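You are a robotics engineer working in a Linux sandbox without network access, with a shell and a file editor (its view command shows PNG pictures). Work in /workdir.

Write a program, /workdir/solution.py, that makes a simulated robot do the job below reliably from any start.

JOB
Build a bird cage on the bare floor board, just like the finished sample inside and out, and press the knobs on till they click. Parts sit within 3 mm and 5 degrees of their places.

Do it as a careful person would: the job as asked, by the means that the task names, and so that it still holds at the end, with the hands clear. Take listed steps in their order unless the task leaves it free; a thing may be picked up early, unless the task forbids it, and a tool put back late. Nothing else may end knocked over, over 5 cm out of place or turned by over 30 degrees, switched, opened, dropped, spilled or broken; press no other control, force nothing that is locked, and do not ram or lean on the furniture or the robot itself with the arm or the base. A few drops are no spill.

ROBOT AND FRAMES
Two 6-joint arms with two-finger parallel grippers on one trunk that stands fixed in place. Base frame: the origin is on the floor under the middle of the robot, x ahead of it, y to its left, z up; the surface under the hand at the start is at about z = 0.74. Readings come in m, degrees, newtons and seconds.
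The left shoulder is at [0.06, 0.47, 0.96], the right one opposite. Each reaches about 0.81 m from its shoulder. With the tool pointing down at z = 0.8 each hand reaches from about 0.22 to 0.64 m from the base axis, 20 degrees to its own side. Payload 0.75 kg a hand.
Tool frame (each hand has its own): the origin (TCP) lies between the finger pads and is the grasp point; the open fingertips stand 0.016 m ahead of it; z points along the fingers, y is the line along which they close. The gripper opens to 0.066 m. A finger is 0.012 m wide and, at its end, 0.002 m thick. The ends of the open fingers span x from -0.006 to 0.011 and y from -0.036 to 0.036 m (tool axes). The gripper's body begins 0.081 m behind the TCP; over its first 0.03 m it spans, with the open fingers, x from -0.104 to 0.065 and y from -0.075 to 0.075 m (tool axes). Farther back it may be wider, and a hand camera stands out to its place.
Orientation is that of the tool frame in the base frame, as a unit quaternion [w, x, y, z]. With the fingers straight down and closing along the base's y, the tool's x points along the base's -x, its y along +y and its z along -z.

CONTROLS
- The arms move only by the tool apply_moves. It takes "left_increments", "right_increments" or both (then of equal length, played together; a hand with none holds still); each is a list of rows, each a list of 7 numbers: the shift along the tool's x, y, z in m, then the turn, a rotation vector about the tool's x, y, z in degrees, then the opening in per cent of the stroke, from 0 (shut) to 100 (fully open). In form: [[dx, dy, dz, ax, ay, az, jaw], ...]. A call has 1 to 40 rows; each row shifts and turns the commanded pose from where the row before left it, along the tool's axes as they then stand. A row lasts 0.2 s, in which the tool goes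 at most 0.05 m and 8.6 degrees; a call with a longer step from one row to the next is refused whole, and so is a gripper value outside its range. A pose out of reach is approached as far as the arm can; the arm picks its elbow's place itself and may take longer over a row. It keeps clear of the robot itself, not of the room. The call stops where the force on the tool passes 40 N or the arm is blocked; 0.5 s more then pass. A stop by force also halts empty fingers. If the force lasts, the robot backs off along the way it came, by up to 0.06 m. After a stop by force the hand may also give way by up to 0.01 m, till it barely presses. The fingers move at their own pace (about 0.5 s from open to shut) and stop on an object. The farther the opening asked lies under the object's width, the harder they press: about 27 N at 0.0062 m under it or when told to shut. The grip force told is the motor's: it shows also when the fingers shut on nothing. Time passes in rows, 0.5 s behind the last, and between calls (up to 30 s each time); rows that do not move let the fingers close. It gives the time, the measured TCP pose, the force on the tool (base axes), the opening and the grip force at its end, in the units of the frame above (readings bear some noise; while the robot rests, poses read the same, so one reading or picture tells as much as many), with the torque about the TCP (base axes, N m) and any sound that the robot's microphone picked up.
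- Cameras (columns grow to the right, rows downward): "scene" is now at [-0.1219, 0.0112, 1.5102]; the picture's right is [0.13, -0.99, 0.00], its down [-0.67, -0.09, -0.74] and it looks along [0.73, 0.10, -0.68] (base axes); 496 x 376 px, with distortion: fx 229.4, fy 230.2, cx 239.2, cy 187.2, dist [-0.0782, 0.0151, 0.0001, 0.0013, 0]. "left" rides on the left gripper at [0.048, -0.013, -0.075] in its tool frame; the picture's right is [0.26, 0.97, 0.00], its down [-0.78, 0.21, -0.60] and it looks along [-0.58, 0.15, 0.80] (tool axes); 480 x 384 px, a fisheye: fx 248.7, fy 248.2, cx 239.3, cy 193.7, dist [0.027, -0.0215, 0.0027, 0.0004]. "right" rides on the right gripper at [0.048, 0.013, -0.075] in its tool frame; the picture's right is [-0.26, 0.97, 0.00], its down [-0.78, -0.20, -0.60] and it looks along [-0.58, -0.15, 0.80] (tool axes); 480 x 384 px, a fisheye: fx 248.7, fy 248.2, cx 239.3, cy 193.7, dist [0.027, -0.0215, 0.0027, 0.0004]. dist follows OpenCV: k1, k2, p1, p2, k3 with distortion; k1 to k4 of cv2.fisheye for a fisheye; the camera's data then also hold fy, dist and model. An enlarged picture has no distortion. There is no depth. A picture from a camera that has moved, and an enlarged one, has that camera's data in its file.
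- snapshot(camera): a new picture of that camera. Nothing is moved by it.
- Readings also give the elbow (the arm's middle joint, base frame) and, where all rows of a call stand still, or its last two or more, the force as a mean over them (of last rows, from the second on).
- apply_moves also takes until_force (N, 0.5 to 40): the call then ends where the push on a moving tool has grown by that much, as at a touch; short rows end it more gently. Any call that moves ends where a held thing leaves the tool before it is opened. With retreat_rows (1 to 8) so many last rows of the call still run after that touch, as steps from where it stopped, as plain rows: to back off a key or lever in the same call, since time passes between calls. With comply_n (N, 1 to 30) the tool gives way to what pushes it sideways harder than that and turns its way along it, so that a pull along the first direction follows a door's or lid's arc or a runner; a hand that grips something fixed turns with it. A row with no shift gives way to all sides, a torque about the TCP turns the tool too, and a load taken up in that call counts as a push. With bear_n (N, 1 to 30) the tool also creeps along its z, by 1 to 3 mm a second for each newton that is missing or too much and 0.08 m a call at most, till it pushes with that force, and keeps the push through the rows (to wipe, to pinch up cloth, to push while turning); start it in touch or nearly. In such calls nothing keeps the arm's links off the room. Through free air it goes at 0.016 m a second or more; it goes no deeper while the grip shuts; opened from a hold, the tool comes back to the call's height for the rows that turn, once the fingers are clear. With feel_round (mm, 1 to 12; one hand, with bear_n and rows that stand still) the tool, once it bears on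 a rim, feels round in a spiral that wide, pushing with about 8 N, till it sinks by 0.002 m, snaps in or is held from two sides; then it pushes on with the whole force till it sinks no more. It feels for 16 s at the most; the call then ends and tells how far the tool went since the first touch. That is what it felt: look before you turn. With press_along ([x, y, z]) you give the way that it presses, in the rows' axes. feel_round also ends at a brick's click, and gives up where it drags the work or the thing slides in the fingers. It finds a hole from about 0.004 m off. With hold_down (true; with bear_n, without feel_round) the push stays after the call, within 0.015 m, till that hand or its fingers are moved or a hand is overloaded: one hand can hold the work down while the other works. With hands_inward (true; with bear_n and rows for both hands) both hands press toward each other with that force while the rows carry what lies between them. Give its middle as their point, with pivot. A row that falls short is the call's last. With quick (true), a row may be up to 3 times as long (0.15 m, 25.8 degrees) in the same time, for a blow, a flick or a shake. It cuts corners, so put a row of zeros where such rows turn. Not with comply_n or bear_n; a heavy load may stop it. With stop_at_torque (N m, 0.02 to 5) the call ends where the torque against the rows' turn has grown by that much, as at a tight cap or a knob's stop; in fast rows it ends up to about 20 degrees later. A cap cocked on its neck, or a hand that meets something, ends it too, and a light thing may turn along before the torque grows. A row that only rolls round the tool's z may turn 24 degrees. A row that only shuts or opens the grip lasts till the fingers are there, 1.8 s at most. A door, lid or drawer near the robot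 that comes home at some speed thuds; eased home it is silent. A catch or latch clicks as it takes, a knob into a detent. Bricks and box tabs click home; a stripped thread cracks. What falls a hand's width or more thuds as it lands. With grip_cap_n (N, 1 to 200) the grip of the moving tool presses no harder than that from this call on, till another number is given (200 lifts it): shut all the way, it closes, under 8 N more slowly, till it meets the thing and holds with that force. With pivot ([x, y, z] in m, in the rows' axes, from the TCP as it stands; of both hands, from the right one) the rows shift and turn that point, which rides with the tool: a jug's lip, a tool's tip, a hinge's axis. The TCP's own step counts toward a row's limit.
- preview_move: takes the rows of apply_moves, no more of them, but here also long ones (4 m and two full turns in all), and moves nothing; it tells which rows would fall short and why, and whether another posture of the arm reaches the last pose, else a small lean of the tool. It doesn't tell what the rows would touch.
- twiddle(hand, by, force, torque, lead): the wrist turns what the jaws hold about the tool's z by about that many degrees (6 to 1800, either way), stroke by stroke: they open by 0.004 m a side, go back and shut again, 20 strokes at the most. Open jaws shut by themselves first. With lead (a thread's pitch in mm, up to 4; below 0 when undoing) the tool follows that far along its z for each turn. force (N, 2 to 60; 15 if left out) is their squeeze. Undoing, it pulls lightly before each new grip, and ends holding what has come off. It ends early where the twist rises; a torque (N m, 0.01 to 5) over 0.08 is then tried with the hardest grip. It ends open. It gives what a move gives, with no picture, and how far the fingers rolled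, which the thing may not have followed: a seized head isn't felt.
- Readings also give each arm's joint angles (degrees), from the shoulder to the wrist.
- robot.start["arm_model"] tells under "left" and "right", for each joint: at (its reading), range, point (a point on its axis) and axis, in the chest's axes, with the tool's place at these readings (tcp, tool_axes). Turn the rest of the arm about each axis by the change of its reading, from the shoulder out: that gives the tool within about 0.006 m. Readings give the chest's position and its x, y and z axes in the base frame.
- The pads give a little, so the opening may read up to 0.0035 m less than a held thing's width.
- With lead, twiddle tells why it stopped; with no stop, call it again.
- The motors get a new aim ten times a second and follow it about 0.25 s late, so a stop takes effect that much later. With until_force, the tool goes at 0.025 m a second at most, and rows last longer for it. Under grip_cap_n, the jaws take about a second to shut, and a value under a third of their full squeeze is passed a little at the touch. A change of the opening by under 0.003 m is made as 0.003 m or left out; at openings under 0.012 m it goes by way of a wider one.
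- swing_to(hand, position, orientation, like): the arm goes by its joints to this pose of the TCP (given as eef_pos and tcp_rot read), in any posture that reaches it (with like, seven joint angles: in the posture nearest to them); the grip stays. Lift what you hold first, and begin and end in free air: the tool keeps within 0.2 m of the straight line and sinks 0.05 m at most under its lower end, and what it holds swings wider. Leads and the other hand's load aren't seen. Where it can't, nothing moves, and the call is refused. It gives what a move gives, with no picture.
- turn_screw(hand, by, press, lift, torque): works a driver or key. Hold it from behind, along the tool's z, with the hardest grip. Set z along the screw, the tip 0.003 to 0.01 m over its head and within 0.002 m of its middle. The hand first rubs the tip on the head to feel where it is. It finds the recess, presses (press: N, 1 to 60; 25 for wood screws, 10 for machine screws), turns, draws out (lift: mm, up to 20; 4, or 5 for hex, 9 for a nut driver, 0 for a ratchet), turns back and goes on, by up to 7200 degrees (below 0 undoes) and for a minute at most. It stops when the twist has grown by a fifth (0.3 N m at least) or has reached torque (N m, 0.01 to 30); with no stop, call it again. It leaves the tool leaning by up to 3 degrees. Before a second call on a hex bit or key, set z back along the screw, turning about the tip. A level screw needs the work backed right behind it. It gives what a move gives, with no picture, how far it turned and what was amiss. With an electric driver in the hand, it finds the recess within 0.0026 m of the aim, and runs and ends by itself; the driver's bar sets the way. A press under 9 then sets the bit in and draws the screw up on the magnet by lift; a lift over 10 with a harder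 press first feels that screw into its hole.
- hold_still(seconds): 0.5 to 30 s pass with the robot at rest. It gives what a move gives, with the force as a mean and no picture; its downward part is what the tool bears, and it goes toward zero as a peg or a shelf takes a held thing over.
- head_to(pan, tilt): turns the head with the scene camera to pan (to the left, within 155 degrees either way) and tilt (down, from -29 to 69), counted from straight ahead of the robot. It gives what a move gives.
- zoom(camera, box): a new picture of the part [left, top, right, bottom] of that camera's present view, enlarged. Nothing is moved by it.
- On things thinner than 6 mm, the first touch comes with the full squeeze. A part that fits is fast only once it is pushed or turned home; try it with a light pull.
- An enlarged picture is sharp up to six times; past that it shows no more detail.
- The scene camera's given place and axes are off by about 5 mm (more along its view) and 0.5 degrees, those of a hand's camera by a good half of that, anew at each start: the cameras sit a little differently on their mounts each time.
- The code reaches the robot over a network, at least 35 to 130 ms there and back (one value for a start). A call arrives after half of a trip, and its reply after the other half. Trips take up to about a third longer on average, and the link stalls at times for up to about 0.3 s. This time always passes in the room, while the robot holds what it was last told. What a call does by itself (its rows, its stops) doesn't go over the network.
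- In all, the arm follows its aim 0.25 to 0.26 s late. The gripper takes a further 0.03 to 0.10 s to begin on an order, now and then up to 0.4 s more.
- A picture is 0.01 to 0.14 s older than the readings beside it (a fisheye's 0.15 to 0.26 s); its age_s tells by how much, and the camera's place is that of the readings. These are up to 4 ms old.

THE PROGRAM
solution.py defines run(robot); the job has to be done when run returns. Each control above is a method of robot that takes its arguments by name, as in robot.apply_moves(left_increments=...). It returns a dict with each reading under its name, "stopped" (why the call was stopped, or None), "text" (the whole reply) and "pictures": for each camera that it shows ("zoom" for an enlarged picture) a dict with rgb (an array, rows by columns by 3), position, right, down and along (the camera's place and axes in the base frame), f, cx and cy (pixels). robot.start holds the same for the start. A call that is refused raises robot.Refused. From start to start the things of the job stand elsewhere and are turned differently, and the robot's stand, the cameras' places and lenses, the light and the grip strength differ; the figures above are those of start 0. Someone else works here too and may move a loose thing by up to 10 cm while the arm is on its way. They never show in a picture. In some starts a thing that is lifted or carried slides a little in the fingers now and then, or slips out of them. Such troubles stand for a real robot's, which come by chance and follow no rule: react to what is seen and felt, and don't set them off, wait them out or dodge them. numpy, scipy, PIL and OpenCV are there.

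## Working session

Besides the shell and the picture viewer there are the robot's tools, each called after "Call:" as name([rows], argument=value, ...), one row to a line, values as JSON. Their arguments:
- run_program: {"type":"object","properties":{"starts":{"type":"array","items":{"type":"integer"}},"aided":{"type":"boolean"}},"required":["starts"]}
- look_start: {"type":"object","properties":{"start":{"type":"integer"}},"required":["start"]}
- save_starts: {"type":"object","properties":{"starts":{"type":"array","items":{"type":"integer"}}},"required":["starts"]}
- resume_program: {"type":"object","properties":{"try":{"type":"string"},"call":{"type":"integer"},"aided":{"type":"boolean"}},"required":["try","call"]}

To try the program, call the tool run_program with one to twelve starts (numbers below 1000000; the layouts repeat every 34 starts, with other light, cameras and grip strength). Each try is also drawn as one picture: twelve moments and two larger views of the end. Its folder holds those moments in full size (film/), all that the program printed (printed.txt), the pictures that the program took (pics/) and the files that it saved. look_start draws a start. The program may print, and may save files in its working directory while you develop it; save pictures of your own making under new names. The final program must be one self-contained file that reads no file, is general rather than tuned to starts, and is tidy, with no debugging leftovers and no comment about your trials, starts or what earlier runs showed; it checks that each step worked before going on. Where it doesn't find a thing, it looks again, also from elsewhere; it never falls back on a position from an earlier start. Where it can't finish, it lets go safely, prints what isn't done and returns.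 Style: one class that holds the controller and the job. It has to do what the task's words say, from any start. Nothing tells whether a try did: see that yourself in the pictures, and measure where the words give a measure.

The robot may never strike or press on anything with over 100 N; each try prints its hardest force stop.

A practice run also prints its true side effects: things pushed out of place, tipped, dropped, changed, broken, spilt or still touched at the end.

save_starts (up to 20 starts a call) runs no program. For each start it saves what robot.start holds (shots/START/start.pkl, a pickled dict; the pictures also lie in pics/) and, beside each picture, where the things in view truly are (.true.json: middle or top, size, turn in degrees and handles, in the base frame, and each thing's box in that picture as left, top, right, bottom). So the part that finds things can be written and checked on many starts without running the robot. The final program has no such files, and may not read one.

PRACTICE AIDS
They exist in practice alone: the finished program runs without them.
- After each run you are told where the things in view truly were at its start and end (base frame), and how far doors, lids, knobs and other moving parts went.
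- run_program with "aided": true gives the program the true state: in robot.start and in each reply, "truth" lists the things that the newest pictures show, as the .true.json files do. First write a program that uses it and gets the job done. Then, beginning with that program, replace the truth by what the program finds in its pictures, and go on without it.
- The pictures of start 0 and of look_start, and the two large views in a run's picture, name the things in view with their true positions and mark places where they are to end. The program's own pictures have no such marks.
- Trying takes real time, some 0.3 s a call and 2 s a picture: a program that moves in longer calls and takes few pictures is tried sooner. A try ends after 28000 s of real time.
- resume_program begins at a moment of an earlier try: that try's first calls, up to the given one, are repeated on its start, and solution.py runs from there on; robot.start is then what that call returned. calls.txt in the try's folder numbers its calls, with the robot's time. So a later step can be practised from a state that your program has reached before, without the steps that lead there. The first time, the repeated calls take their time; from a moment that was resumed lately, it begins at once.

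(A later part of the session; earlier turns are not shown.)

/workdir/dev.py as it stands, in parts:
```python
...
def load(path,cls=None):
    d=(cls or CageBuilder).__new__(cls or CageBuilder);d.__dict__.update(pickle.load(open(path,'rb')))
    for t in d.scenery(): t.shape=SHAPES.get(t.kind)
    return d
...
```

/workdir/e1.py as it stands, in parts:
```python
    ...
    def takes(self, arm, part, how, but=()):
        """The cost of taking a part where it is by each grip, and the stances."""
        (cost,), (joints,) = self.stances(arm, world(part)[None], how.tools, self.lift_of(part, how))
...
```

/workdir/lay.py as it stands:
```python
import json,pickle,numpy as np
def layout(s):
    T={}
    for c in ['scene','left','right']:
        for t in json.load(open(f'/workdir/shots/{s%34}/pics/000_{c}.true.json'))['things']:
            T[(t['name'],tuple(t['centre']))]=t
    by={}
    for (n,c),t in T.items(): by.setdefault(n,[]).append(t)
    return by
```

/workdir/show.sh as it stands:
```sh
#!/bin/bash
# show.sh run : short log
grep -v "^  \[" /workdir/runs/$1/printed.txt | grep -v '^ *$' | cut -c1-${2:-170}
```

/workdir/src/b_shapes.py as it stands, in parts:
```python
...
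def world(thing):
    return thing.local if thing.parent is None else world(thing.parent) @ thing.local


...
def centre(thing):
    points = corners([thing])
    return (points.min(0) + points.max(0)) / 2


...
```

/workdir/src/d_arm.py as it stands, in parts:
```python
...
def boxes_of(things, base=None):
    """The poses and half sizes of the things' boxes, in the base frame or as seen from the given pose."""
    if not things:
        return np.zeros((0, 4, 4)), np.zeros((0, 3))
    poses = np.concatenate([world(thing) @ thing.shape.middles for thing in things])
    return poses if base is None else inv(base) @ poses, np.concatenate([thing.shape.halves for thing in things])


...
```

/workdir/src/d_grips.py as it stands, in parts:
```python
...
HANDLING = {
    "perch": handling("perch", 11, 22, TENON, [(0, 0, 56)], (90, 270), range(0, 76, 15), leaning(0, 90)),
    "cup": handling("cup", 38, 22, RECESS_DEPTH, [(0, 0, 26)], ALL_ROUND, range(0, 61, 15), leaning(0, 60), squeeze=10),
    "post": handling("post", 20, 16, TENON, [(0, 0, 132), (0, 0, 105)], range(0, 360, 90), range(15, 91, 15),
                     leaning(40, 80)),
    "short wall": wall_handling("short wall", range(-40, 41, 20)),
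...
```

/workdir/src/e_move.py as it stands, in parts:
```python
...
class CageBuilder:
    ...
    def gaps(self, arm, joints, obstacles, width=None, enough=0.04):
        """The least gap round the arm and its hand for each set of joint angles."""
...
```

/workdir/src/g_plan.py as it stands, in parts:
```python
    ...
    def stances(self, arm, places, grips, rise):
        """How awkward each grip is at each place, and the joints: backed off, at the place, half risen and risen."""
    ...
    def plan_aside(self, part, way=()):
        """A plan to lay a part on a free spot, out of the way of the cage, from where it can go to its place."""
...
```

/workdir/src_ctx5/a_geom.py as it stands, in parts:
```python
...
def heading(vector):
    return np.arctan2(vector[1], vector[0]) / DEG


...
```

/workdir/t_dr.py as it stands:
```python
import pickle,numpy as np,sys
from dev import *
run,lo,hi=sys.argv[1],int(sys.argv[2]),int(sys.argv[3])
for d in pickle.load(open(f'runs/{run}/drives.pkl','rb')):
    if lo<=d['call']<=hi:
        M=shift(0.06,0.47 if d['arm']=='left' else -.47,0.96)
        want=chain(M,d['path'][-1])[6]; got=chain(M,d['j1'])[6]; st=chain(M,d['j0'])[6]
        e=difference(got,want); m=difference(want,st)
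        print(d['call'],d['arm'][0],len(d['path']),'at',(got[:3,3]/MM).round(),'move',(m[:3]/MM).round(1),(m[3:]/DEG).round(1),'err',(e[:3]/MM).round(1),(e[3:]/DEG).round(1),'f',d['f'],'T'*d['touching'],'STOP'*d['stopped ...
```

View /workdir/runs/022_start56/film.png

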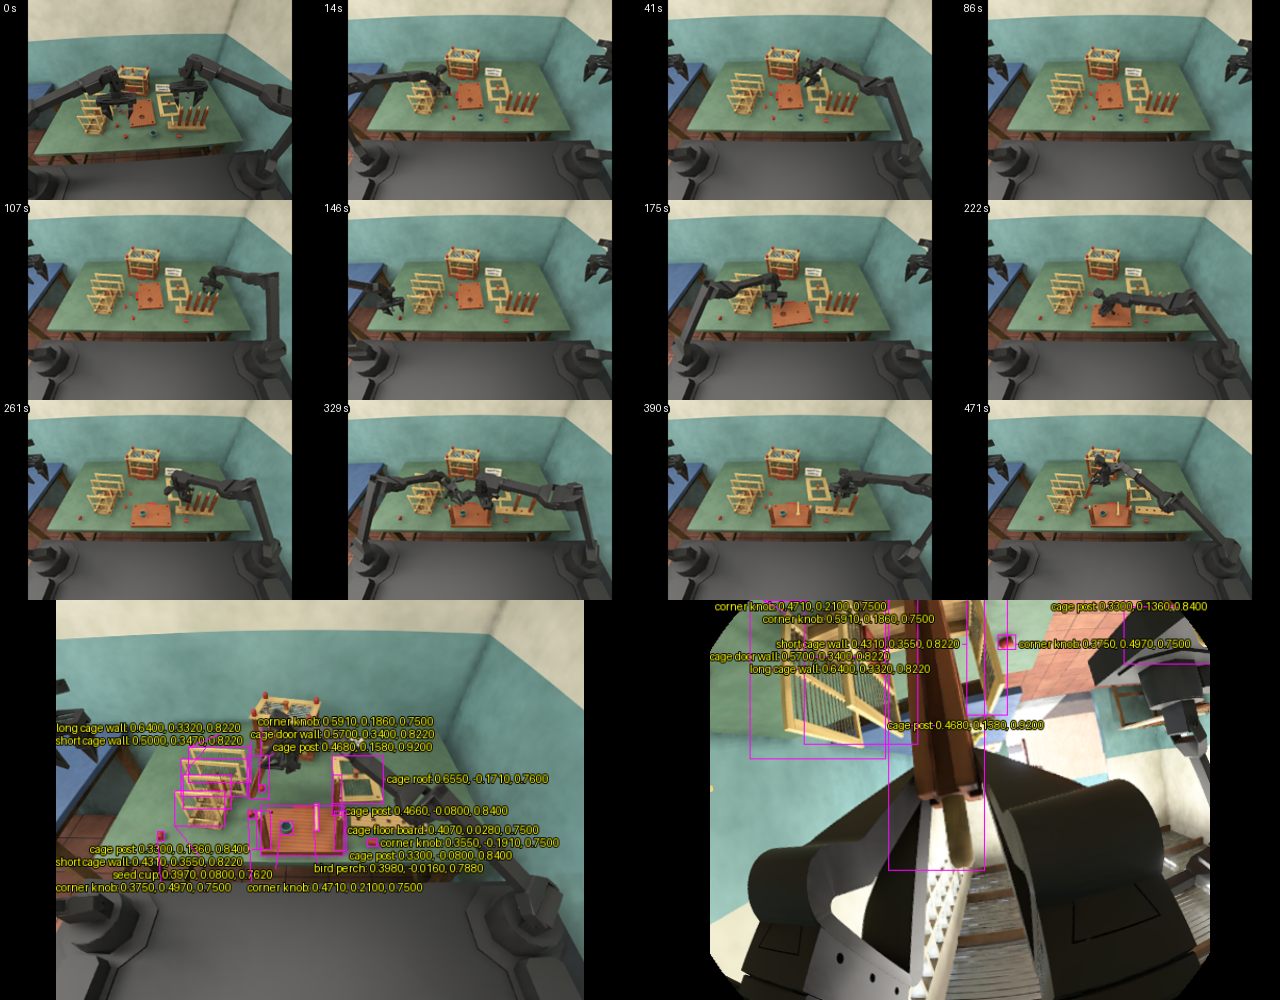

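View /workdir/runs/022_start56/v076.jpg

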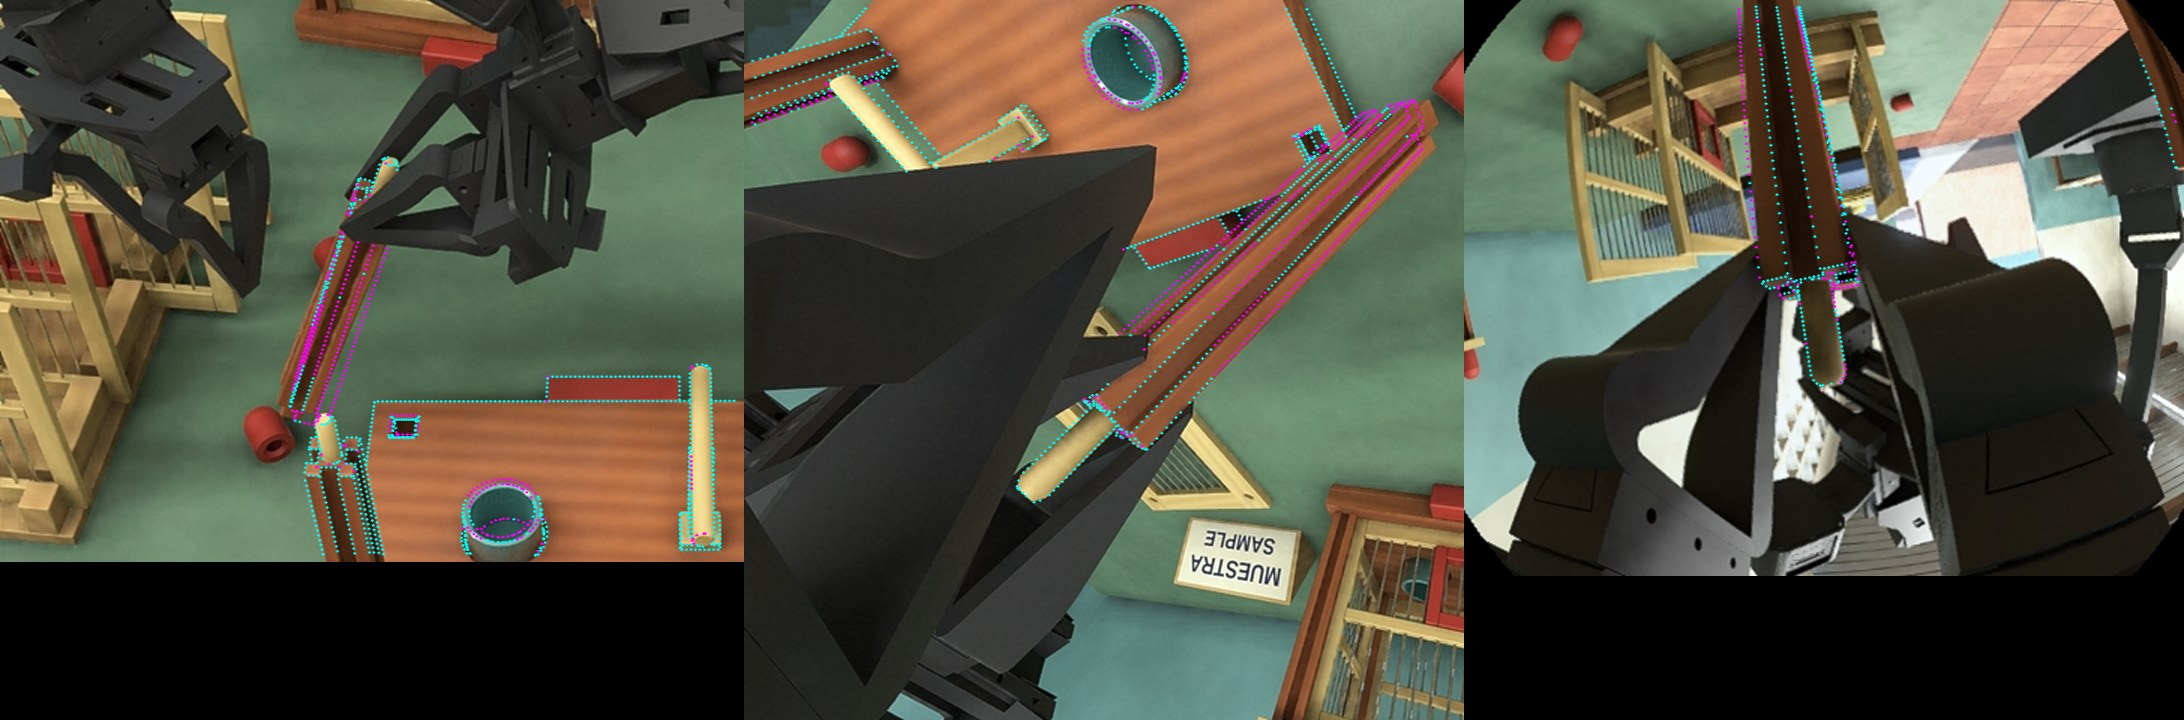

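```bash
cd /workdir && for s in 44 46 47 50 51 52; do echo "#### $s"; ./show.sh 022_start$s 130 | grep -v "corners\|plug off\|jaws\|press 22\|heard: snap" ; done
```

```text
#### 44
== @44 t=87 aside knob 1 right cost 2.3 tilt 0 to [ 426.06 -422.25  750.5 ]
== @63 t=129 pull board right cost 15.4 tilt 40 width 55 to [544.34  71.36] -66
== @80 t=154 pull board left cost 15.5 tilt 30 width 30 to [453.54  74.48] 70
== @102 t=206 pull board left cost 14.9 tilt 30 width 30 to [459.94  74.64] 61
== @122 t=249 pull board left cost 14.4 tilt 30 width 30 to [459.64  75.03] 61
== @142 t=293 pull board left cost 13.3 tilt 30 width 30 to [440.  75.] 90
== @163 t=340 pull board left cost 13.1 tilt 30 width 30 to [440.  75.] 90
== @184 t=388 pull board left cost 12.6 tilt 30 width 30 to [440.  75.] 90
== @205 t=436 pull board left cost 11.9 tilt 30 width 30 to [440.  75.] 90
== @226 t=483 pull board left cost 11.6 tilt 30 width 30 to [440.  75.] 90
== @247 t=530 pull board left cost 11.5 tilt 30 width 30 to [440.  75.] 90
== @268 t=578 pull board left cost 11.3 tilt 30 width 30 to [440.  75.] 90
== @290 t=626 pull board left cost 12.1 tilt 30 width 30 to [454.66  76.52] 59
== @312 t=671 pull board left cost 12.2 tilt 30 width 30 to [453.83  74.51] 60
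== @332 t=714 pull board left cost 19.8 tilt 30 width 30 to [513.03  89.2 ] -20
== @347 t=741 pull board left cost 19.4 tilt 30 width 30 to [510.97  92.89] -22
== @363 t=765 pull board left cost 19.5 tilt 30 width 30 to [511.77  94.32] -20
== @378 t=788 pull board left cost 10.7 tilt 15 width 30 to [440.  75.] 90
== @397 t=829 pull board left cost 3.8 tilt 30 width 55 to [440.  75.] 90
  STOP 405 apply_moves stopped in row 34 (left hand): the held thing left the tool; the commanded pose is now the measured one
== @418 t=871 pull board left cost 0.0 tilt 0 width 55 to [440.  75.] 90
== @435 t=891 fit cup right cost 4.1 tilt 45 to [437.21 126.05 748.  ]
== @470 t=939 fit post 2/postR left cost 3.3 tilt 75 to [505.44 180.79 760.  ]
== @511 t=1005 fit post 3/postR right cost 0.3 tilt 30 to [501.52 -34.15 760.  ]
== @551 t=1058 fit post 5/postR right cost 0.8 tilt 60 to [369.29 183.06 760.  ]
== @592 t=1107 fit perch 1/postR right cost 0.7 tilt 30 to [434.25  29.23 760.  ]
== @625 t=1154 fit post 4/postR right cost 0.1 tilt 15 to [365.02 -33.11 760.  ]
   leans [-0.16 -0.36 -0.27  0.16 -0.12  0.08 -0.05  0.25]
== @667 t=1210 fit short wall 2/wallR left cost 0.1 tilt 0 to [437.52 182.05 760.  ]
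   leans [-0.23 -0.51 -0.28  0.08 -0.08  0.1  -0.31  0.07]
== @724 t=1273 fit door wall 3/wallR left cost 0.9 tilt 40 to [503.33  72.58 760.  ]
   leans [-0.29 -0.47 -0.14  0.15 -0.26  0.2  -0.35  0.55]
== @784 t=1340 fit short wall 1/wallR left cost 1.5 tilt 60 to [432.99 -34.03 760.  ]
   leans [-0.21 -0.27 -1.34 -0.14 -0.52 -0.21 -0.15  0.31]
== @840 t=1425 pull wallR left cost 0.0 tilt 15 width 16 to [580.95 425.72] -62
   leans [-0.23 -0.16 -0.51 -0.12 -0.64 -0.06 -1.27 -0.11]
== @863 t=1454 fit long wall 4/wallR left cost 0.9 tilt 40 to [367.41  75.1  760.  ]
   leans [-0.32 -0.38 -0.34 -0.11 -0.58 -0.03 -2.22 -0.3 ]
== @957 t=1543 fit roof right cost 1.3 tilt 45 to [435.58  73.65 918.  ]
== @987 t=1582 fit knob 1 right cost 2.5 tilt 20 to [365.48 -32.95 918.  ]
== @1016 press knob 1
== @1030 t=1652 fit knob 2 right cost 2.6 tilt 20 to [501.17 -35.79 918.  ]
the knob 2 has moved
== @1037 t=1666 fit knob 2 right cost 2.5 tilt 20 to [500.94 -35.71 918.  ]
== @1067 press knob 2
   press 29 [ 1.35  0.75 -0.82] [1.6, 0.2, 24.8]
== @1082 t=1729 fit knob 3 left cost 3.3 tilt 0 to [369.5  182.86 918.  ]
== @1115 press knob 3
== @1129 t=1802 aside knob 4 left cost 3.8 tilt 14 to [416.71 462.69 750.5 ]
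the knob 4 has moved
== @1137 t=1814 fit knob 4 left cost 2.9 tilt 20 to [506.02 179.79 918.  ]
== @1170 press knob 4
END 15 clicked 4 fails 2 cpu 163
#### 46
== @43 t=69 aside knob 4 right cost 2.7 tilt 0 to [ 477.01 -495.15  750.5 ]
the knob 4 has moved
== @51 t=95 aside knob 4 right cost 2.6 tilt 0 to [ 473.92 -494.76  750.5 ]
== @68 t=124 pull board left cost 16.2 tilt 45 width 30 to [427.56 -11.45] -86
== @89 t=173 pull board left cost 14.6 tilt 45 width 30 to [400. -25.] -105
== @109 t=215 pull board left cost 14.8 tilt 45 width 30 to [400. -25.] -105
== @129 t=261 pull board left cost 14.9 tilt 45 width 30 to [400. -25.] -105
== @149 t=305 pull board right cost 14.9 tilt 45 width 30 to [400. -25.] -105
== @169 t=352 pull board left cost 14.5 tilt 45 width 30 to [400. -25.] -105
== @189 t=394 pull board left cost 14.7 tilt 45 width 30 to [400. -25.] -105
== @210 t=436 pull board left cost 14.8 tilt 45 width 30 to [400. -25.] -105
== @230 t=482 pull board left cost 14.9 tilt 45 width 30 to [400. -25.] -105
== @250 t=523 pull board right cost 14.0 tilt 30 width 30 to [400. -25.] -105
== @268 t=565 pull board right cost 2.8 tilt 30 width 55 to [400. -25.] -105
== @283 t=596 fit cup right cost 1.4 tilt 0 to [387.19 -73.44 748.  ]
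== @314 t=637 fit post 2/postR right cost 0.4 tilt 45 to [490.5   65.63 760.  ]
== @352 t=688 fit post 3/postR right cost 0.1 tilt 30 to [ 307.16 -111.76  760.  ]
== @390 t=735 fit perch 1/postR right cost 0.5 tilt 30 to [409.63  20.27 760.  ]
== @423 t=781 fit post 5/postR right cost 0.3 tilt 30 to [358.55  98.16 760.  ]
== @459 t=828 fit post 4/postR right cost 0.1 tilt 15 to [ 439.99 -143.89  760.  ]
   leans [ 0.26  0.25 -0.4   0.48 -0.03 -0.48  0.12  0.01]
== @503 t=888 fit short wall 1/wallR left cost 0.3 tilt 20 to [424.4   81.88 760.  ]
   leans [ 0.37  0.38 -0.51  0.29  0.24 -0.1   0.17  0.13]
== @566 t=957 fit door wall 3/wallR left cost 0.6 tilt 30 to [332.91  -7.17 760.  ]
   leans [ 0.33  0.11 -0.34  0.64  0.23 -0.28  0.87 -0.14]
== @635 t=1038 fit short wall 2/wallR left cost 2.8 tilt 70 to [ 373.89 -128.15  760.  ]
   leans [ 0.62 -0.29 -0.33  0.62  0.11 -0.33  0.81 -0.48]
== @693 t=1129 pull wallR left cost 0.0 tilt 15 width 16 to [581.76 321.26] -71
   leans [ 0.44 -0.19 -0.29  0.64  0.18 -0.31  0.81 -0.35]
== @717 t=1156 fit long wall 4/wallR left cost 2.9 tilt 60 to [465.3  -39.16 760.  ]
   leans [ 0.56 -0.25 -0.47  0.57  0.21 -0.16  0.9  -0.54]
== @789 t=1236 fit roof right cost 0.3 tilt 30 to [399.31 -23.05 918.  ]
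== @821 t=1278 fit knob 4 right cost 2.6 tilt 10 to [ 440.13 -144.14  918.  ]
== @852 press knob 4
== @866 t=1358 fit knob 2 left cost 2.8 tilt 20 to [358.74  97.54 918.  ]
the knob 2 isn't where it was
== @877 t=1381 fit knob 2 left cost 2.8 tilt 30 to [358.85  97.63 918.  ]
the knob 2 has moved
== @884 t=1395 fit knob 3 left cost 3.9 tilt 10 to [ 307.88 -112.52  918.  ]
== @919 press knob 3
== @937 t=1481 aside knob 1 left cost 2.4 tilt 0 to [370.42 443.85 750.5 ]
== @957 t=1520 fit knob 1 left cost 2.5 tilt 20 to [358.64  97.27 918.  ]
== @991 press knob 1
== @1007 t=1600 aside knob 2 left cost 2.3 tilt 0 to [355.18 402.62 750.5 ]
== @1023 t=1622 fit knob 2 left cost 2.5 tilt 20 to [491.42  65.63 918.  ]
== @1056 press knob 2
END 15 clicked 4 fails 3 cpu 141
#### 47
== @44 t=75 aside knob 1 right cost 2.7 tilt 0 to [ 371.48 -461.57  750.5 ]
== @62 t=119 aside knob 2 left cost 2.6 tilt 0 to [512.4  536.69 750.5 ]
== @80 t=151 pull board right cost 10.0 tilt 20 width 55 to [471.38  52.41] -61
== @95 t=178 pull board left cost 10.2 tilt 30 width 30 to [400.  50.] 75
the board isn't where it was
== @106 t=197 pull board left cost 8.3 tilt 0 width 30 to [400.  50.] 75
== @123 t=235 pull board left cost 0.0 tilt 0 width 55 to [400.  50.] 75
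== @139 t=259 fit cup right cost 3.6 tilt 30 to [413.62  99.77 748.  ]
== @168 t=308 fit post 2/postR left cost 3.3 tilt 75 to [493.49 137.16 760.  ]
== @202 t=356 fit perch 1/postR right cost 0.3 tilt 15 to [389.81   5.73 760.  ]
== @234 t=403 fit post 4/postR right cost 0.2 tilt 15 to [308.37 -38.64 760.  ]
== @271 t=445 fit post 5/postR right cost 0.1 tilt 15 to [440.18 -71.66 760.  ]
== @308 t=488 fit post 3/postR right cost 0.8 tilt 45 to [361.69 171.05 760.  ]
   leans [-0.06  0.33 -0.44  0.88  0.46 -0.5   0.15 -0.24]
== @364 t=548 fit short wall 2/wallR left cost 0.1 tilt 10 to [427.61 154.29 760.  ]
   leans [-0.35  0.33 -0.37  0.9   0.39 -0.59  0.09 -0.06]
== @432 t=619 fit long wall 4/wallR left cost 0.1 tilt 10 to [334.97  66.38 760.  ]
   leans [-0.2   0.37 -0.47  1.06  0.44 -0.7   0.12 -0.1 ]
== @544 t=724 fit short wall 1/wallR left cost 0.8 tilt 40 to [374.23 -54.96 760.  ]
   leans [-0.2   0.28 -0.08  0.7   0.09 -0.54 -0.03 -0.12]
== @605 t=807 fit door wall 3/wallR left cost 1.4 tilt 50 to [466.79  32.96 760.  ]
   leans [-0.3   0.39 -0.19  0.79  0.48 -0.54  0.28 -0.19]
== @684 t=892 fit roof right cost 0.3 tilt 30 to [400.83  49.74 918.  ]
== @716 t=930 fit knob 1 right cost 2.5 tilt 20 to [308.35 -38.12 918.  ]
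== @743 press knob 1
== @758 t=1000 fit knob 2 left cost 2.5 tilt 20 to [493.31 137.47 918.  ]
== @790 press knob 2
== @804 t=1080 fit knob 4 right cost 3.3 tilt 0 to [439.79 -72.05 918.  ]
the knob 4 has moved
== @813 t=1102 fit knob 4 right cost 2.5 tilt 40 to [361.5  170.94 918.  ]
== @845 press knob 4
== @860 t=1170 aside knob 3 left cost 9.4 tilt 56 to [580.96 549.59 750.5 ]
== @874 t=1196 fit knob 3 left cost 3.8 tilt 30 to [439.49 -72.1  918.  ]
== @904 press knob 3
END 15 clicked 4 fails 2 cpu 121
#### 50
the board isn't where it was
== @54 t=90 pull board left cost 4.4 tilt 40 width 55 to [400.  50.] 75
  STOP 61 apply_moves stopped in row 40 (left hand): the held thing left the tool; the commanded pose is now the measured one
== @74 t=139 pull board left cost 0.2 tilt 10 width 55 to [400.  50.] 75
== @91 t=161 aside knob 2 left cost 2.0 tilt 0 to [309.79 346.56 750.5 ]
== @108 t=190 aside knob 4 left cost 2.3 tilt 0 to [347.99 447.78 750.5 ]
== @124 t=215 aside knob 3 left cost 3.1 tilt 0 to [422.58 532.71 750.5 ]
== @140 t=246 fit cup right cost 3.0 tilt 30 to [414.85 102.56 748.  ]
== @168 t=292 fit post 2/postR right cost 0.4 tilt 45 to [363.05 171.64 760.  ]
== @208 t=346 fit perch 1/postR right cost 0.2 tilt 15 to [392.22   8.45 760.  ]
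== @241 t=391 fit post 4/postR right cost 0.2 tilt 15 to [311.18 -37.09 760.  ]
== @280 t=438 fit post 3/postR right cost 1.3 tilt 60 to [493.84 141.34 760.  ]
== @319 t=493 fit post 5/postR right cost 0.1 tilt 15 to [443.56 -68.89 760.  ]
   leans [ 0.13 -0.63 -0.19  0.01 -0.12 -0.75  0.26  0.13]
== @364 t=548 fit short wall 2/wallR left cost 0.1 tilt 10 to [427.79 157.04 760.  ]
   leans [ 0.13 -0.05 -0.51  0.21  0.22 -0.5  -0.03  0.28]
== @423 t=609 fit short wall 1/wallR left cost 1.0 tilt 50 to [376.85 -52.96 760.  ]
the short wall 1 of the wall rack isn't seen in the fingers
   leans [ 0.18 -0.22 -0.39  0.16  0.1  -0.61 -0.2   0.18]
== @452 t=657 fit short wall 1/wallR left cost 0.2 tilt 11 to [376.96 -52.99 760.  ]
   leans [ 0.23 -0.29 -0.22  0.03  0.04 -0.68 -0.33  0.04]
== @507 t=721 fit door wall 3/wallR left cost 1.3 tilt 50 to [468.62  36.12 760.  ]
   leans [ 0.22 -0.39 -0.15  0.08 -0.18 -0.88 -0.47 -0.07]
== @574 t=786 pull wallR left cost 0.0 tilt 15 width 16 to [531.64 325.54] -85
   leans [ 0.2  -0.42 -0.12  0.14 -0.17 -0.94 -0.51 -0.08]
== @596 t=811 fit long wall 4/wallR left cost 1.0 tilt 40 to [336.76  68.59 760.  ]
   leans [ 0.58 -0.56  0.08  0.66 -0.22 -0.96 -0.44 -0.02]
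== @664 t=879 fit roof right cost 0.5 tilt 30 to [402.88  52.59 918.  ]
== @695 t=918 fit knob 2 left cost 2.5 tilt 20 to [311.74 -36.44 918.  ]
== @724 press knob 2
== @738 t=990 fit knob 3 left cost 2.5 tilt 20 to [494.13 141.64 918.  ]
== @770 press knob 3
== @785 t=1060 fit knob 4 left cost 2.6 tilt 20 to [362.35 173.63 918.  ]
== @815 press knob 4
== @830 t=1128 aside knob 1 right cost 2.7 tilt 0 to [ 485.96 -242.45  750.5 ]
== @847 t=1157 fit knob 1 right cost 2.8 tilt 10 to [442.96 -68.5  918.  ]
== @877 press knob 1
END 15 clicked 4 fails 2 cpu 127
#### 51
== @42 t=73 aside cup left cost 1.3 tilt 15 to [410.34 288.25 740.  ]
== @57 t=114 aside knob 1 right cost 2.5 tilt 0 to [ 367.22 -502.94  750.5 ]
== @75 t=151 pull board left cost 0.3 tilt 0 width 55 to [400.  25.] 75
== @93 t=185 aside knob 2 right cost 6.1 tilt 28 to [ 504.92 -298.89  750.5 ]
the knob 2 isn't where it was
== @113 t=232 fit cup left cost 1.3 tilt 0 to [406.25  71.38 748.  ]
== @144 t=269 fit post 2/postR right cost 0.9 tilt 45 to [359.08 145.57 760.  ]
== @182 t=322 fit post 4/postR right cost 0.2 tilt 15 to [291.35 -59.96 760.  ]
== @219 t=366 fit perch 1/postR right cost 0.1 tilt 0 to [375.8  -20.97 760.  ]
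== @256 t=403 fit post 3/postR right cost 0.2 tilt 15 to [ 420.87 -102.05  760.  ]
== @292 t=440 fit post 5/postR right cost 1.0 tilt 60 to [488.   103.39 760.  ]
   leans [ 0.58 -0.54 -0.22  0.06  0.1  -0.71  0.38 -0.13]
== @334 t=501 fit short wall 2/wallR left cost 0.1 tilt 10 to [423.54 124.48 760.  ]
   leans [ 0.24 -0.56 -0.04  0.3   0.04 -0.73  0.32  0.11]
== @394 t=568 fit long wall 4/wallR left cost 0.3 tilt 20 to [325.41  43.03 760.  ]
   leans [ 0.27 -0.54  0.02  0.02  0.   -0.76  0.28  0.07]
== @454 t=635 fit short wall 1/wallR left cost 0.9 tilt 50 to [356.7  -80.88 760.  ]
   leans [ 0.28 -0.51  0.02 -0.12  0.2  -0.64  0.27  0.06]
== @496 t=707 fit door wall 3/wallR left cost 1.4 tilt 50 to [454.85   0.71 760.  ]
   leans [ 0.12 -0.68  0.11 -0.22 -0.92 -1.04 -0.27  0.18]
== @557 t=784 fit roof right cost 0.4 tilt 30 to [390.21  21.91 918.  ]
== @586 t=822 fit knob 4 left cost 2.5 tilt 20 to [488.12 103.29 918.  ]
== @618 press knob 4
== @633 t=894 fit knob 2 right cost 2.6 tilt 20 to [292.28 -59.72 918.  ]
== @660 press knob 2
== @677 t=962 fit knob 1 right cost 2.9 tilt 30 to [359.01 145.54 918.  ]
== @707 press knob 1
== @722 t=1032 fit knob 3 right cost 3.0 tilt 0 to [ 421.59 -102.    918.  ]
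== @754 press knob 3
END 15 clicked 4 fails 1 cpu 118
#### 52
== @44 t=83 aside knob 3 right cost 2.7 tilt 0 to [ 370.27 -523.45  750.5 ]
== @61 t=124 pull board left cost 4.5 tilt 30 width 55 to [437.95   8.03] 112
== @79 t=160 pull board left cost 0.1 tilt 0 width 55 to [400.  -0.] 75
== @93 t=185 fit cup right cost 2.9 tilt 30 to [410.69  47.2  748.  ]
== @119 t=224 fit post 2/postR right cost 0.5 tilt 30 to [361.11 118.96 760.  ]
== @156 t=273 fit post 4/postR right cost 0.1 tilt 15 to [300.72 -88.87 760.  ]
== @185 t=308 fit perch 1/postR right cost 0.1 tilt 0 to [383.58 -46.85 760.  ]
== @223 t=341 fit post 3/postR right cost 0.8 tilt 45 to [491.8   81.34 760.  ]
== @260 t=389 fit post 5/postR right cost 0.1 tilt 15 to [ 431.92 -126.11  760.  ]
   leans [ 0.92 -0.39 -0.26  0.12 -0.03 -0.41  0.75  0.03]
== @300 t=442 fit long wall 4/wallR left cost 0.3 tilt 20 to [330.98  15.36 760.  ]
   leans [ 0.53 -0.42  0.04  0.27 -0.05 -0.43  0.74  0.29]
== @363 t=504 fit short wall 2/wallR left cost 0.3 tilt 20 to [426.42 100.4  760.  ]
   leans [ 0.14  0.05 -0.14  0.11 -0.16 -0.32  0.36  0.4 ]
== @426 t=567 fit short wall 1/wallR left cost 1.5 tilt 60 to [ 366.69 -107.24  760.  ]
   leans [ 0.32  0.06  0.07 -0.02  0.16 -0.03  0.45  0.45]
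== @478 t=639 fit door wall 3/wallR left cost 1.9 tilt 60 to [461.94 -22.36 760.  ]
   leans [ 0.45 -0.09  0.04 -0.06  0.05 -0.75  0.65  0.34]
== @543 t=718 fit roof right cost 0.3 tilt 30 to [396.56  -3.36 918.  ]
== @574 t=754 fit knob 2 left cost 2.6 tilt 20 to [361.25 119.3  918.  ]
== @605 press knob 2
== @619 t=831 fit knob 3 right cost 2.6 tilt 10 to [ 432.23 -126.    918.  ]
== @650 press knob 3
== @664 t=898 fit knob 1 left cost 2.7 tilt 20 to [301.47 -88.66 918.  ]
== @691 press knob 1
== @705 t=964 fit knob 4 left cost 2.7 tilt 20 to [491.87  81.55 918.  ]
the knob 4 isn't where it was
== @715 t=985 fit knob 4 left cost 4.1 tilt 10 to [491.89  81.53 918.  ]
== @744 press knob 4
END 15 clicked 4 fails 1 cpu 110
```

```bash
cd /workdir && cp -r src src_ctx6 && export OMP_NUM_THREADS=1 && (timeout 1500 python3 t_sim.py > sim_out.txt 2>&1 &) ; ./show.sh 021_start41 120 | grep -v "corners\|plug off\|jaws\|leans" | head -12; grep -v '^ *$' runs/022_start50/printed.txt | sed -n '/@423 t=609/,/@452/p' | cut -c1-200; grep -v '^ *$' runs/022_start56/printed.txt | grep "match.*post" | awk '{print $1,$3,$4,$5,$6}' | tr '\n' ';' | cut -c1-1500
```

```text
== @43 t=78 aside cup left cost 1.2 tilt 0 to [429.94 548.37 740.  ]
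== @60 t=121 aside knob 1 right cost 4.4 tilt 14 to [ 443.64 -384.48  750.5 ]
== @80 t=160 pull board left cost 9.8 tilt 30 width 30 to [420. 100.] -0
== @97 t=192 aside knob 4 left cost 4.4 tilt 0 to [511.73 548.51 750.5 ]
the knob 4 has moved
== @105 t=205 aside knob 4 left cost 4.2 tilt 0 to [530.38 534.16 750.5 ]
== @122 t=236 fit cup left cost 1.2 tilt 0 to [474.68 105.54 748.  ]
  TEXT 133 heard: thud
  STOP 133 apply_moves stopped in row 10 (left hand): the held thing left the tool; the commanded pose is now the measur
the cup has slipped out of the fingers
no cup is at hand
no cup is at hand
== @423 t=609 fit short wall 1/wallR left cost 1.0 tilt 50 to [376.85 -52.96 760.  ]
  [98@427] match scene+left ok short wall 1/wallR:0.85/472 wallR:0.86/343 door wall 3/wallR:0.94/64 all 0.86 strain 1.3 moved [-0.03 -0.    0.01] [0.01 0.01 0.08] 0.1s
   jaws @430 0 -> 4.9
  [99@436] match scene+left+right ok short wall 1/wallR:0.76/627 board:0.83/322 perch 1/postR:0.87/255 all 0.80 strain 2.6 moved [ 0.02 -1.12 -0.  ] [-0.21  0.12 -0.02] 0.3s
  [100@441] match right+scene+right BAD short wall 1/wallR:0.63/1024 board:0.84/393 perch 1/postR:0.80/407 all 0.68 strain 7.8 moved [0. 0. 0.] [0. 0. 0.] 0.3s
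  [101@441] match right+scene+right BAD short wall 1/wallR:0.64/1020 board:0.85/394 perch 1/postR:0.79/406 all 0.68 strain 7.7 moved [0. 0. 0.] [0. 0. 0.] 0.4s
  [102@441] match right+scene+right BAD short wall 1/wallR:0.62/1011 board:0.83/395 perch 1/postR:0.80/405 all 0.67 strain 7.4 moved [0. 0. 0.] [0. 0. 0.] 0.4s
the short wall 1 of the wall rack isn't seen in the fingers
  [103@448] match scene ok board:0.95/257 perch 1/postR:0.90/126 post 2/postR:0.94/162 all 0.90 strain 0.7 moved [0. 0. 0.] [-0.    0.    0.05] 0.1s
  [104@449] best_of scene post 2/postR n=1 worth 0.91 at [362.04 173.08 840.5 ] 77 0.0s
  [105@450] best_of scene post 4/postR n=1 worth 0.90 at [311.04 -37.04 840.51] 167 0.0s
  [106@451] best_of scene post 5/postR n=1 worth 0.80 at [443.   -69.45 840.5 ] -13 0.0s
  [107@452] best_of scene post 3/postR n=1 worth 0.87 at [493.98 140.78 840.5 ] 78 0.0s
[8@11] scene ok postR:0.86/281 perch;[50@154] scene+right ok post 2/postR:0.76/407;[51@164] scene+left+right ok post 2/postR:0.81/517;[52@171] scene+left+right+scene+left+right ok post 2/postR:0.68/1066;[53@181] scene+left+right+scene+left+right ok post 2/postR:0.71/1016;[54@187] scene+left+right ok post 2/postR:0.82/610;[55@195] scene+right ok post 4/postR:0.75/397;[56@203] scene+left+right ok post 4/postR:0.51/606;[57@203] scene+left+right ok post 4/postR:0.63/606;[58@210] scene+left+right+scene+left+right ok post 4/postR:0.63/1161;[59@218] scene+left+right+scene+left+right ok post 4/postR:0.72/1089;[60@224] scene+left+right ok post 4/postR:0.75/533;[61@232] scene+right ok perch 1/postR:0.89/300;[62@240] scene+left+right ok perch 1/postR:0.58/680;[63@240] scene+left+right ok perch 1/postR:0.75/706;[64@247] scene+left+right+scene+left+right ok perch 1/postR:0.54/1466;[65@247] scene+left+right+scene+left+right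 ok perch 1/postR:0.66/1440;[66@255] scene+left+right+scene+left+right ok perch 1/postR:0.71/1399;[67@261] scene+left+right ok perch 1/postR:0.86/745;[68@269] scene+right ok post 3/postR:0.83/393;[69@277] scene+left+right ok post 3/postR:0.78/569;[70@284] scene+left+right+scene+left+right ok post 3/postR:0.75/1138;[71@292] scene+left+right+scene+left+right ok post 3/postR:0.80/1110;[72@298] scene+left+right ok post 3/postR:0.84/558;[73@306] scene+right ok post 5/postR:0.93/382;[74@315] scene+left+right BAD post 5/postR:0.19/601;[75@315] scene+left+right BAD post 5/postR:
```

```bash
cd /workdir && python3 t_dr.py 022_start56 300 316 | cut -c1-220; ls runs/022_start56/film | tr '\n' ' '
```

```text
302 l 22 at [ 312.  506. 1137.] move [-161.7  468.2  291.1] [ 49.7 -19.1  21.1] err [ 2.   0.6 -0.7] [0.2 0.3 0. ] f [6.8, 0.7, 4.9]  
304 r 40 at [ 425. -310.  916.] move [ -38.6 -223.7  -27.4] [ -6.8  68.1 164.4] err [-1.2 -1.1 -1.3] [-0.1  0.2 -0.3] f [-3.4, -2.4, 2.9]  
307 r 6 at [ 423. -348.  894.] move [ -2.1 -37.9 -21.8] [0.3 0.1 0.2] err [-0.2  0.4 -0. ] [-0.1 -0.3 -0.3] f [10.2, 10.1, -5.0]  
309 r 6 at [ 423. -349.  924.] move [ 0.  -0.2 30.4] [-0.1 -0.1 -0. ] err [-0.4 -0.2 -0.1] [0.1 0.1 0.1] f [1.4, 1.0, -7.6] T 
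311 r 63 at [462. 139. 919.] move [ 37.6 487.3  -5.5] [   7.3   -0.7 -177.9] err [1.9 0.3 0.4] [ 0.1  0.  -0.1] f [-13.8, -14.9, 2.2]  
312 l 15 at [442. 205. 916.] move [ 134.4 -301.6 -220.8] [-11.    4.1 -55.9] err [-1.4  0.5  0.4] [-0.1  0.1  0.1] f [-9.2, 5.7, -0.1]  
316 l 15 at [ 310.  505. 1136.] move [-132.6  300.   221.7] [10.6 -4.3 55.6] err [ 0.2  0.1 -1.5] [ 0.2 -0.  -0.1] f [7.7, 0.3, 6.0]  
00_0s.png 01_14s.png 02_41s.png 03_86s.png 04_107s.png 05_146s.png 06_175s.png 07_222s.png 08_261s.png 09_329s.png 10_390s.png 11_471s.png 
```

```bash
cd /workdir && cat > t_a.py <<'E'
from dev import *
import glob
f=sorted(glob.glob('runs/022_start48/fail*.pkl'))[0]; print(f)
d=load(f)
k=[p for p in d.parts if p.name=='knob 4'][0]
print(centre(k), heading(world(k)[:,2]), d.edge, world(d.racks[1])[:3,3], heading(world(d.racks[1])[:,0]), world(d.board)[:3,3])
for name in ('knob','lying knob'):
  how=HANDLING[name]
  for a in d.arms:
    (cost,),(j,)=d.stances(a,world(k)[None],how.tools,how.lift)
    print(name,a.name,np.isfinite(cost).sum(), np.sort(d.takes(a,k,how)[0])[:4])
    for g in np.argsort(cost)[:3]:
        if np.isfinite(cost[g]):
            print('   ',cost[g], [(t.name, round(1000*d.gaps(a,j[g],boxes_of([t]),how.opening).min(),1)) for t in d.things if t is not k and d.gaps(a,j[g],boxes_of([t]),how.opening).min()<0.003])
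print(d.plan_aside(k).cost)
print([ (p.kind,p.part and p.part.name) for p in d.places[-4:]])
E
python3 t_a.py; cat sim_out.txt | cut -c1-330
```

```text
runs/022_start48/fail735.pkl
[0.4  0.04 0.75] 1.499523814293903  
0.01562 x + 0.256 [0.44 0.39 0.75] -90.50308461049514 [ 0.36 -0.    0.76]
knob left 11 [inf inf inf inf]
    0.06464231987125803 [('board', np.float64(-12.3)), ('perch 1 of the post rack', np.float64(-2.1)), ('short wall 2 of the wall rack', np.float64(-15.5)), ('door wall 3 of the wall rack', np.float64(-5.7)), ('long wall 4 of the wall rack', np.float64(-52.3)), ('roof', np.float64(-39.6))]
    0.0944617270755693 [('board', np.float64(-11.0)), ('short wall 2 of the wall rack', np.float64(-19.8)), ('long wall 4 of the wall rack', np.float64(-29.5)), ('roof', np.float64(-34.1))]
    0.12459458341022431 [('board', np.float64(-13.5)), ('perch 1 of the post rack', np.float64(-10.4)), ('post 3 of the post rack', np.float64(-1.5)), ('short wall 2 of the wall rack', np.float64(-11.1)), ('door wall 3 of the wall rack', np.float64(-28.2)), ('long wall 4 of the wall rack', np.float64(-32.8)), ('roof', np.float64(-45.1))]
knob right 6 [inf inf inf inf]
    0.6214314709440176 [('platform', np.float64(2.7)), ('board', np.float64(-14.5)), ('sample', np.float64(2.7)), ('perch 1 of the sample', np.float64(2.7)), ('cup 2 of the sample', np.float64(2.7)), ('post 3 of the sample', np.float64(2.7)), ('post 4 of the sample', np.float64(2.7)), ('post 5 of the sample', np.float64(2.7)), ('post 6 of the sample', np.float64(2.7)), ('short wall 7 of the sample', np.float64(2.7)), ('short wall 8 of the sample', np.float64(2.7)), ('door wall 9 of the sample', np.float64(2.7)), ('long wall 10 of the sample', np.float64(2.7)), ('roof 11 of the sample', np.float64(2.7)), ('knob 12 of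 the sample', np.float64(2.7)), ('knob 13 of the sample', np.float64(2.7)), ('knob 14 of the sample', np.float64(2.7)), ('knob 15 of the sample', np.float64(2.7)), ('post rack', np.float64(2.7)), ('perch 1 of the post rack', np.float64(-18.9)), ('post 2 of the post rack', np.float64(2.7)), ('post 3 of the post rack', np.float64(-1.5)), ('post 4 of the post rack', np.float64(2.7)), ('post 5 of the post rack', np.float64(2.7)), ('wall rack', np.float64(2.7)), ('short wall 1 of the wall rack', np.float64(2.7)), ('short wall 2 of the wall rack', np.float64(-6.7)), ('door wall 3 of the wall rack', np.float64(-31.6)), ('long wall 4 of the wall rack', np.float64(-11.3)), ('roof', np.float64(-45.6)), ('cup', np.float64(2.7)), ('knob 1', np.float64(2.7)), ('knob 2', np.float64(2.7)), ('knob 3', np.float64(2.7))]
    0.6245045434213515 [('platform', np.float64(2.8)), ('board', np.float64(-14.9)), ('sample', np.float64(2.8)), ('perch 1 of the sample', np.float64(2.8)), ('cup 2 of the sample', np.float64(2.8)), ('post 3 of the sample', np.float64(2.8)), ('post 4 of the sample', np.float64(2.8)), ('post 5 of the sample', np.float64(2.8)), ('post 6 of the sample', np.float64(2.8)), ('short wall 7 of the sample', np.float64(2.8)), ('short wall 8 of the sample', np.float64(2.8)), ('door wall 9 of the sample', np.float64(2.8)), ('long wall 10 of the sample', np.float64(2.8)), ('roof 11 of the sample', np.float64(2.8)), ('knob 12 of the sample', np.float64(2.8)), ('knob 13 of the sample', np.float64(2.8)), ('knob 14 of the sample', np.float64(2.8)), ('knob 15 of the sample', np.float64(2.8)), ('post rack', np.float64(2.8)), ('perch 1 of the post rack', np.float64(-20.7)), ('post 2 of the post rack', np.float64(2.8)), ('post 3 of the post rack', np.float64(-1.5)), ('post 4 of the post rack',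 np.float64(2.8)), ('post 5 of the post rack', np.float64(2.8)), ('wall rack', np.float64(2.8)), ('short wall 1 of the wall rack', np.float64(2.8)), ('short wall 2 of the wall rack', np.float64(-5.3)), ('door wall 3 of the wall rack', np.float64(-46.7)), ('long wall 4 of the wall rack', np.float64(2.8)), ('roof', np.float64(-41.7)), ('cup', np.float64(2.8)), ('knob 1', np.float64(2.8)), ('knob 2', np.float64(2.8)), ('knob 3', np.float64(2.8))]
    0.8208812863380989 [('board', np.float64(-13.7)), ('perch 1 of the post rack', np.float64(-11.0)), ('post 3 of the post rack', np.float64(-1.5)), ('short wall 2 of the wall rack', np.float64(-9.5)), ('door wall 3 of the wall rack', np.float64(-45.5)), ('roof', np.float64(-41.6))]
lying knob left 158 [inf inf inf inf]
    0.00013483953452134975 [('board', np.float64(-12.8)), ('perch 1 of the post rack', np.float64(-19.2)), ('post 2 of the post rack', np.float64(-11.4)), ('post 3 of the post rack', np.float64(-4.7)), ('short wall 2 of the wall rack', np.float64(-36.9)), ('door wall 3 of the wall rack', np.float64(-9.2)), ('long wall 4 of the wall rack', np.float64(-36.7)), ('roof', np.float64(-42.7))]
    0.007289153488344065 [('board', np.float64(-12.8)), ('perch 1 of the post rack', np.float64(-26.0)), ('post 2 of the post rack', np.float64(-16.2)), ('short wall 2 of the wall rack', np.float64(-33.4)), ('door wall 3 of the wall rack', np.float64(-9.0)), ('long wall 4 of the wall rack', np.float64(-24.9)), ('roof', np.float64(-42.7))]
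    0.007399475420628183 [('board', np.float64(-12.8)), ('perch 1 of the post rack', np.float64(-7.1)), ('post 2 of the post rack', np.float64(-6.0)), ('post 3 of the post rack', np.float64(-3.5)), ('short wall 2 of the wall rack', np.float64(-35.2)), ('door wall 3 of the wall rack', np.float64(-12.2)), ('long wall 4 of the wall rack', np.float64(-43.5)), ('roof', np.float64(-42.7))]
lying knob right 83 [inf inf inf inf]
    0.037851665380282194 [('platform', np.float64(2.8)), ('board', np.float64(-14.3)), ('sample', np.float64(2.8)), ('perch 1 of the sample', np.float64(2.8)), ('cup 2 of the sample', np.float64(2.8)), ('post 3 of the sample', np.float64(2.8)), ('post 4 of the sample', np.float64(2.8)), ('post 5 of the sample', np.float64(2.8)), ('post 6 of the sample', np.float64(2.8)), ('short wall 7 of the sample', np.float64(2.8)), ('short wall 8 of the sample', np.float64(2.8)), ('door wall 9 of the sample', np.float64(2.8)), ('long wall 10 of the sample', np.float64(2.8)), ('roof 11 of the sample', np.float64(2.8)), ('knob 12 of the sample', np.float64(2.8)), ('knob 13 of the sample', np.float64(2.8)), ('knob 14 of the sample', np.float64(2.8)), ('knob 15 of the sample', np.float64(2.8)), ('post rack', np.float64(2.8)), ('perch 1 of the post rack', np.float64(-8.0)), ('post 2 of the post rack', np.float64(2.8)), ('post 3 of the post rack', np.float64(2.8)), ('post 4 of the post rack', np.float64(2.8)), ('post 5 of the post rack', np.float64(2.8)), ('wall rack', np.float64(2.8)), ('short wall 1 of the wall rack', np.float64(2.8)), ('short wall 2 of the wall rack', np.float64(2.8)), ('door wall 3 of the wall rack', np.float64(2.8)), ('long wall 4 of the wall rack', np.float64(-34.4)), ('roof', np.float64(-43.3)), ('cup', np.float64(2.8)), ('knob 1', np.float64(2.8)),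 ('knob 2', np.float64(2.8)), ('knob 3', np.float64(2.8))]
    0.046315695377868504 [('platform', np.float64(2.8)), ('board', np.float64(-14.3)), ('sample', np.float64(2.8)), ('perch 1 of the sample', np.float64(2.8)), ('cup 2 of the sample', np.float64(2.8)), ('post 3 of the sample', np.float64(2.8)), ('post 4 of the sample', np.float64(2.8)), ('post 5 of the sample', np.float64(2.8)), ('post 6 of the sample', np.float64(2.8)), ('short wall 7 of the sample', np.float64(2.8)), ('short wall 8 of the sample', np.float64(2.8)), ('door wall 9 of the sample', np.float64(2.8)), ('long wall 10 of the sample', np.float64(2.8)), ('roof 11 of the sample', np.float64(2.8)), ('knob 12 of the sample', np.float64(2.8)), ('knob 13 of the sample', np.float64(2.8)), ('knob 14 of the sample', np.float64(2.8)), ('knob 15 of the sample', np.float64(2.8)), ('post rack', np.float64(2.8)), ('perch 1 of the post rack', np.float64(-26.7)), ('post 2 of the post rack', np.float64(2.8)), ('post 3 of the post rack', np.float64(2.8)), ('post 4 of the post rack', np.float64(2.8)), ('post 5 of the post rack', np.float64(2.8)), ('wall rack', np.float64(2.8)), ('short wall 1 of the wall rack', np.float64(2.8)), ('short wall 2 of the wall rack', np.float64(0.3)), ('door wall 3 of the wall rack', np.float64(-24.8)), ('long wall 4 of the wall rack', np.float64(-16.2)), ('roof', np.float64(-43.3)), ('cup', np.float64(2.8)), ('knob 1', np.float64(2.8)), ('knob 2', np.float64(2.8)), ('knob 3', np.float64(-3.9))]
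    0.05872192168520138 [('platform', np.float64(2.8)), ('board', np.float64(-14.3)), ('sample', np.float64(2.8)), ('perch 1 of the sample', np.float64(2.8)), ('cup 2 of the sample', np.float64(2.8)), ('post 3 of the sample', np.float64(2.8)), ('post 4 of the sample', np.float64(2.8)), ('post 5 of the sample', np.float64(2.8)), ('post 6 of the sample', np.float64(2.8)), ('short wall 7 of the sample', np.float64(2.8)), ('short wall 8 of the sample', np.float64(2.8)), ('door wall 9 of the sample', np.float64(2.8)), ('long wall 10 of the sample', np.float64(2.8)), ('roof 11 of the sample', np.float64(2.8)), ('knob 12 of the sample', np.float64(2.8)), ('knob 13 of the sample', np.float64(2.8)), ('knob 14 of the sample', np.float64(2.8)), ('knob 15 of the sample', np.float64(2.8)), ('post rack', np.float64(2.8)), ('perch 1 of the post rack', np.float64(-15.4)), ('post 2 of the post rack', np.float64(2.8)), ('post 3 of the post rack', np.float64(2.8)), ('post 4 of the post rack', np.float64(2.8)), ('post 5 of the post rack', np.float64(2.8)), ('wall rack', np.float64(2.8)), ('short wall 1 of the wall rack', np.float64(2.8)), ('short wall 2 of the wall rack', np.float64(2.2)), ('door wall 3 of the wall rack', np.float64(-8.1)), ('long wall 4 of the wall rack', np.float64(-26.6)), ('roof', np.float64(-43.3)), ('cup', np.float64(2.8)), ('knob 1', np.float64(2.8)), ('knob 2', np.float64(2.8)), ('knob 3', np.float64(2.8))]
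inf
[('knob', None), ('knob', 'knob 1'), ('knob', 'knob 2'), ('knob', 'knob 3')]
 0 15 (0.36,0.07,75) 34s sim 804s > knob2L3.6 PULL-boardL0.0 > knob1L3.4 cupL3.6 post2L1.0 perch1R0.3 post4R0.2 post5R0.1 post3R0.7 short2L0.0 short1L0.6 door3L0.6 long4L0.7 roofR0.5 knob3L2.4 knob1L2.4 knob2L2.5 > knob4R3.2 knob4R2.6 | 
 1 15 (0.38,0.07,165) 41s sim 824s > cupL1.2 > knob4L2.3 PULL-boardR3.3 PULL-boardL0.2 cupL1.9 post2R0.4 noview post4R0.3 perch1R0.4 post3R0.8 post5R0.3 short1L0.1 long4L0.5 door3L0.1 short2L1.5 roofR0.5 knob4L2.4 knob3R2.5 knob1L2.6 knob2R3.1 | 
```

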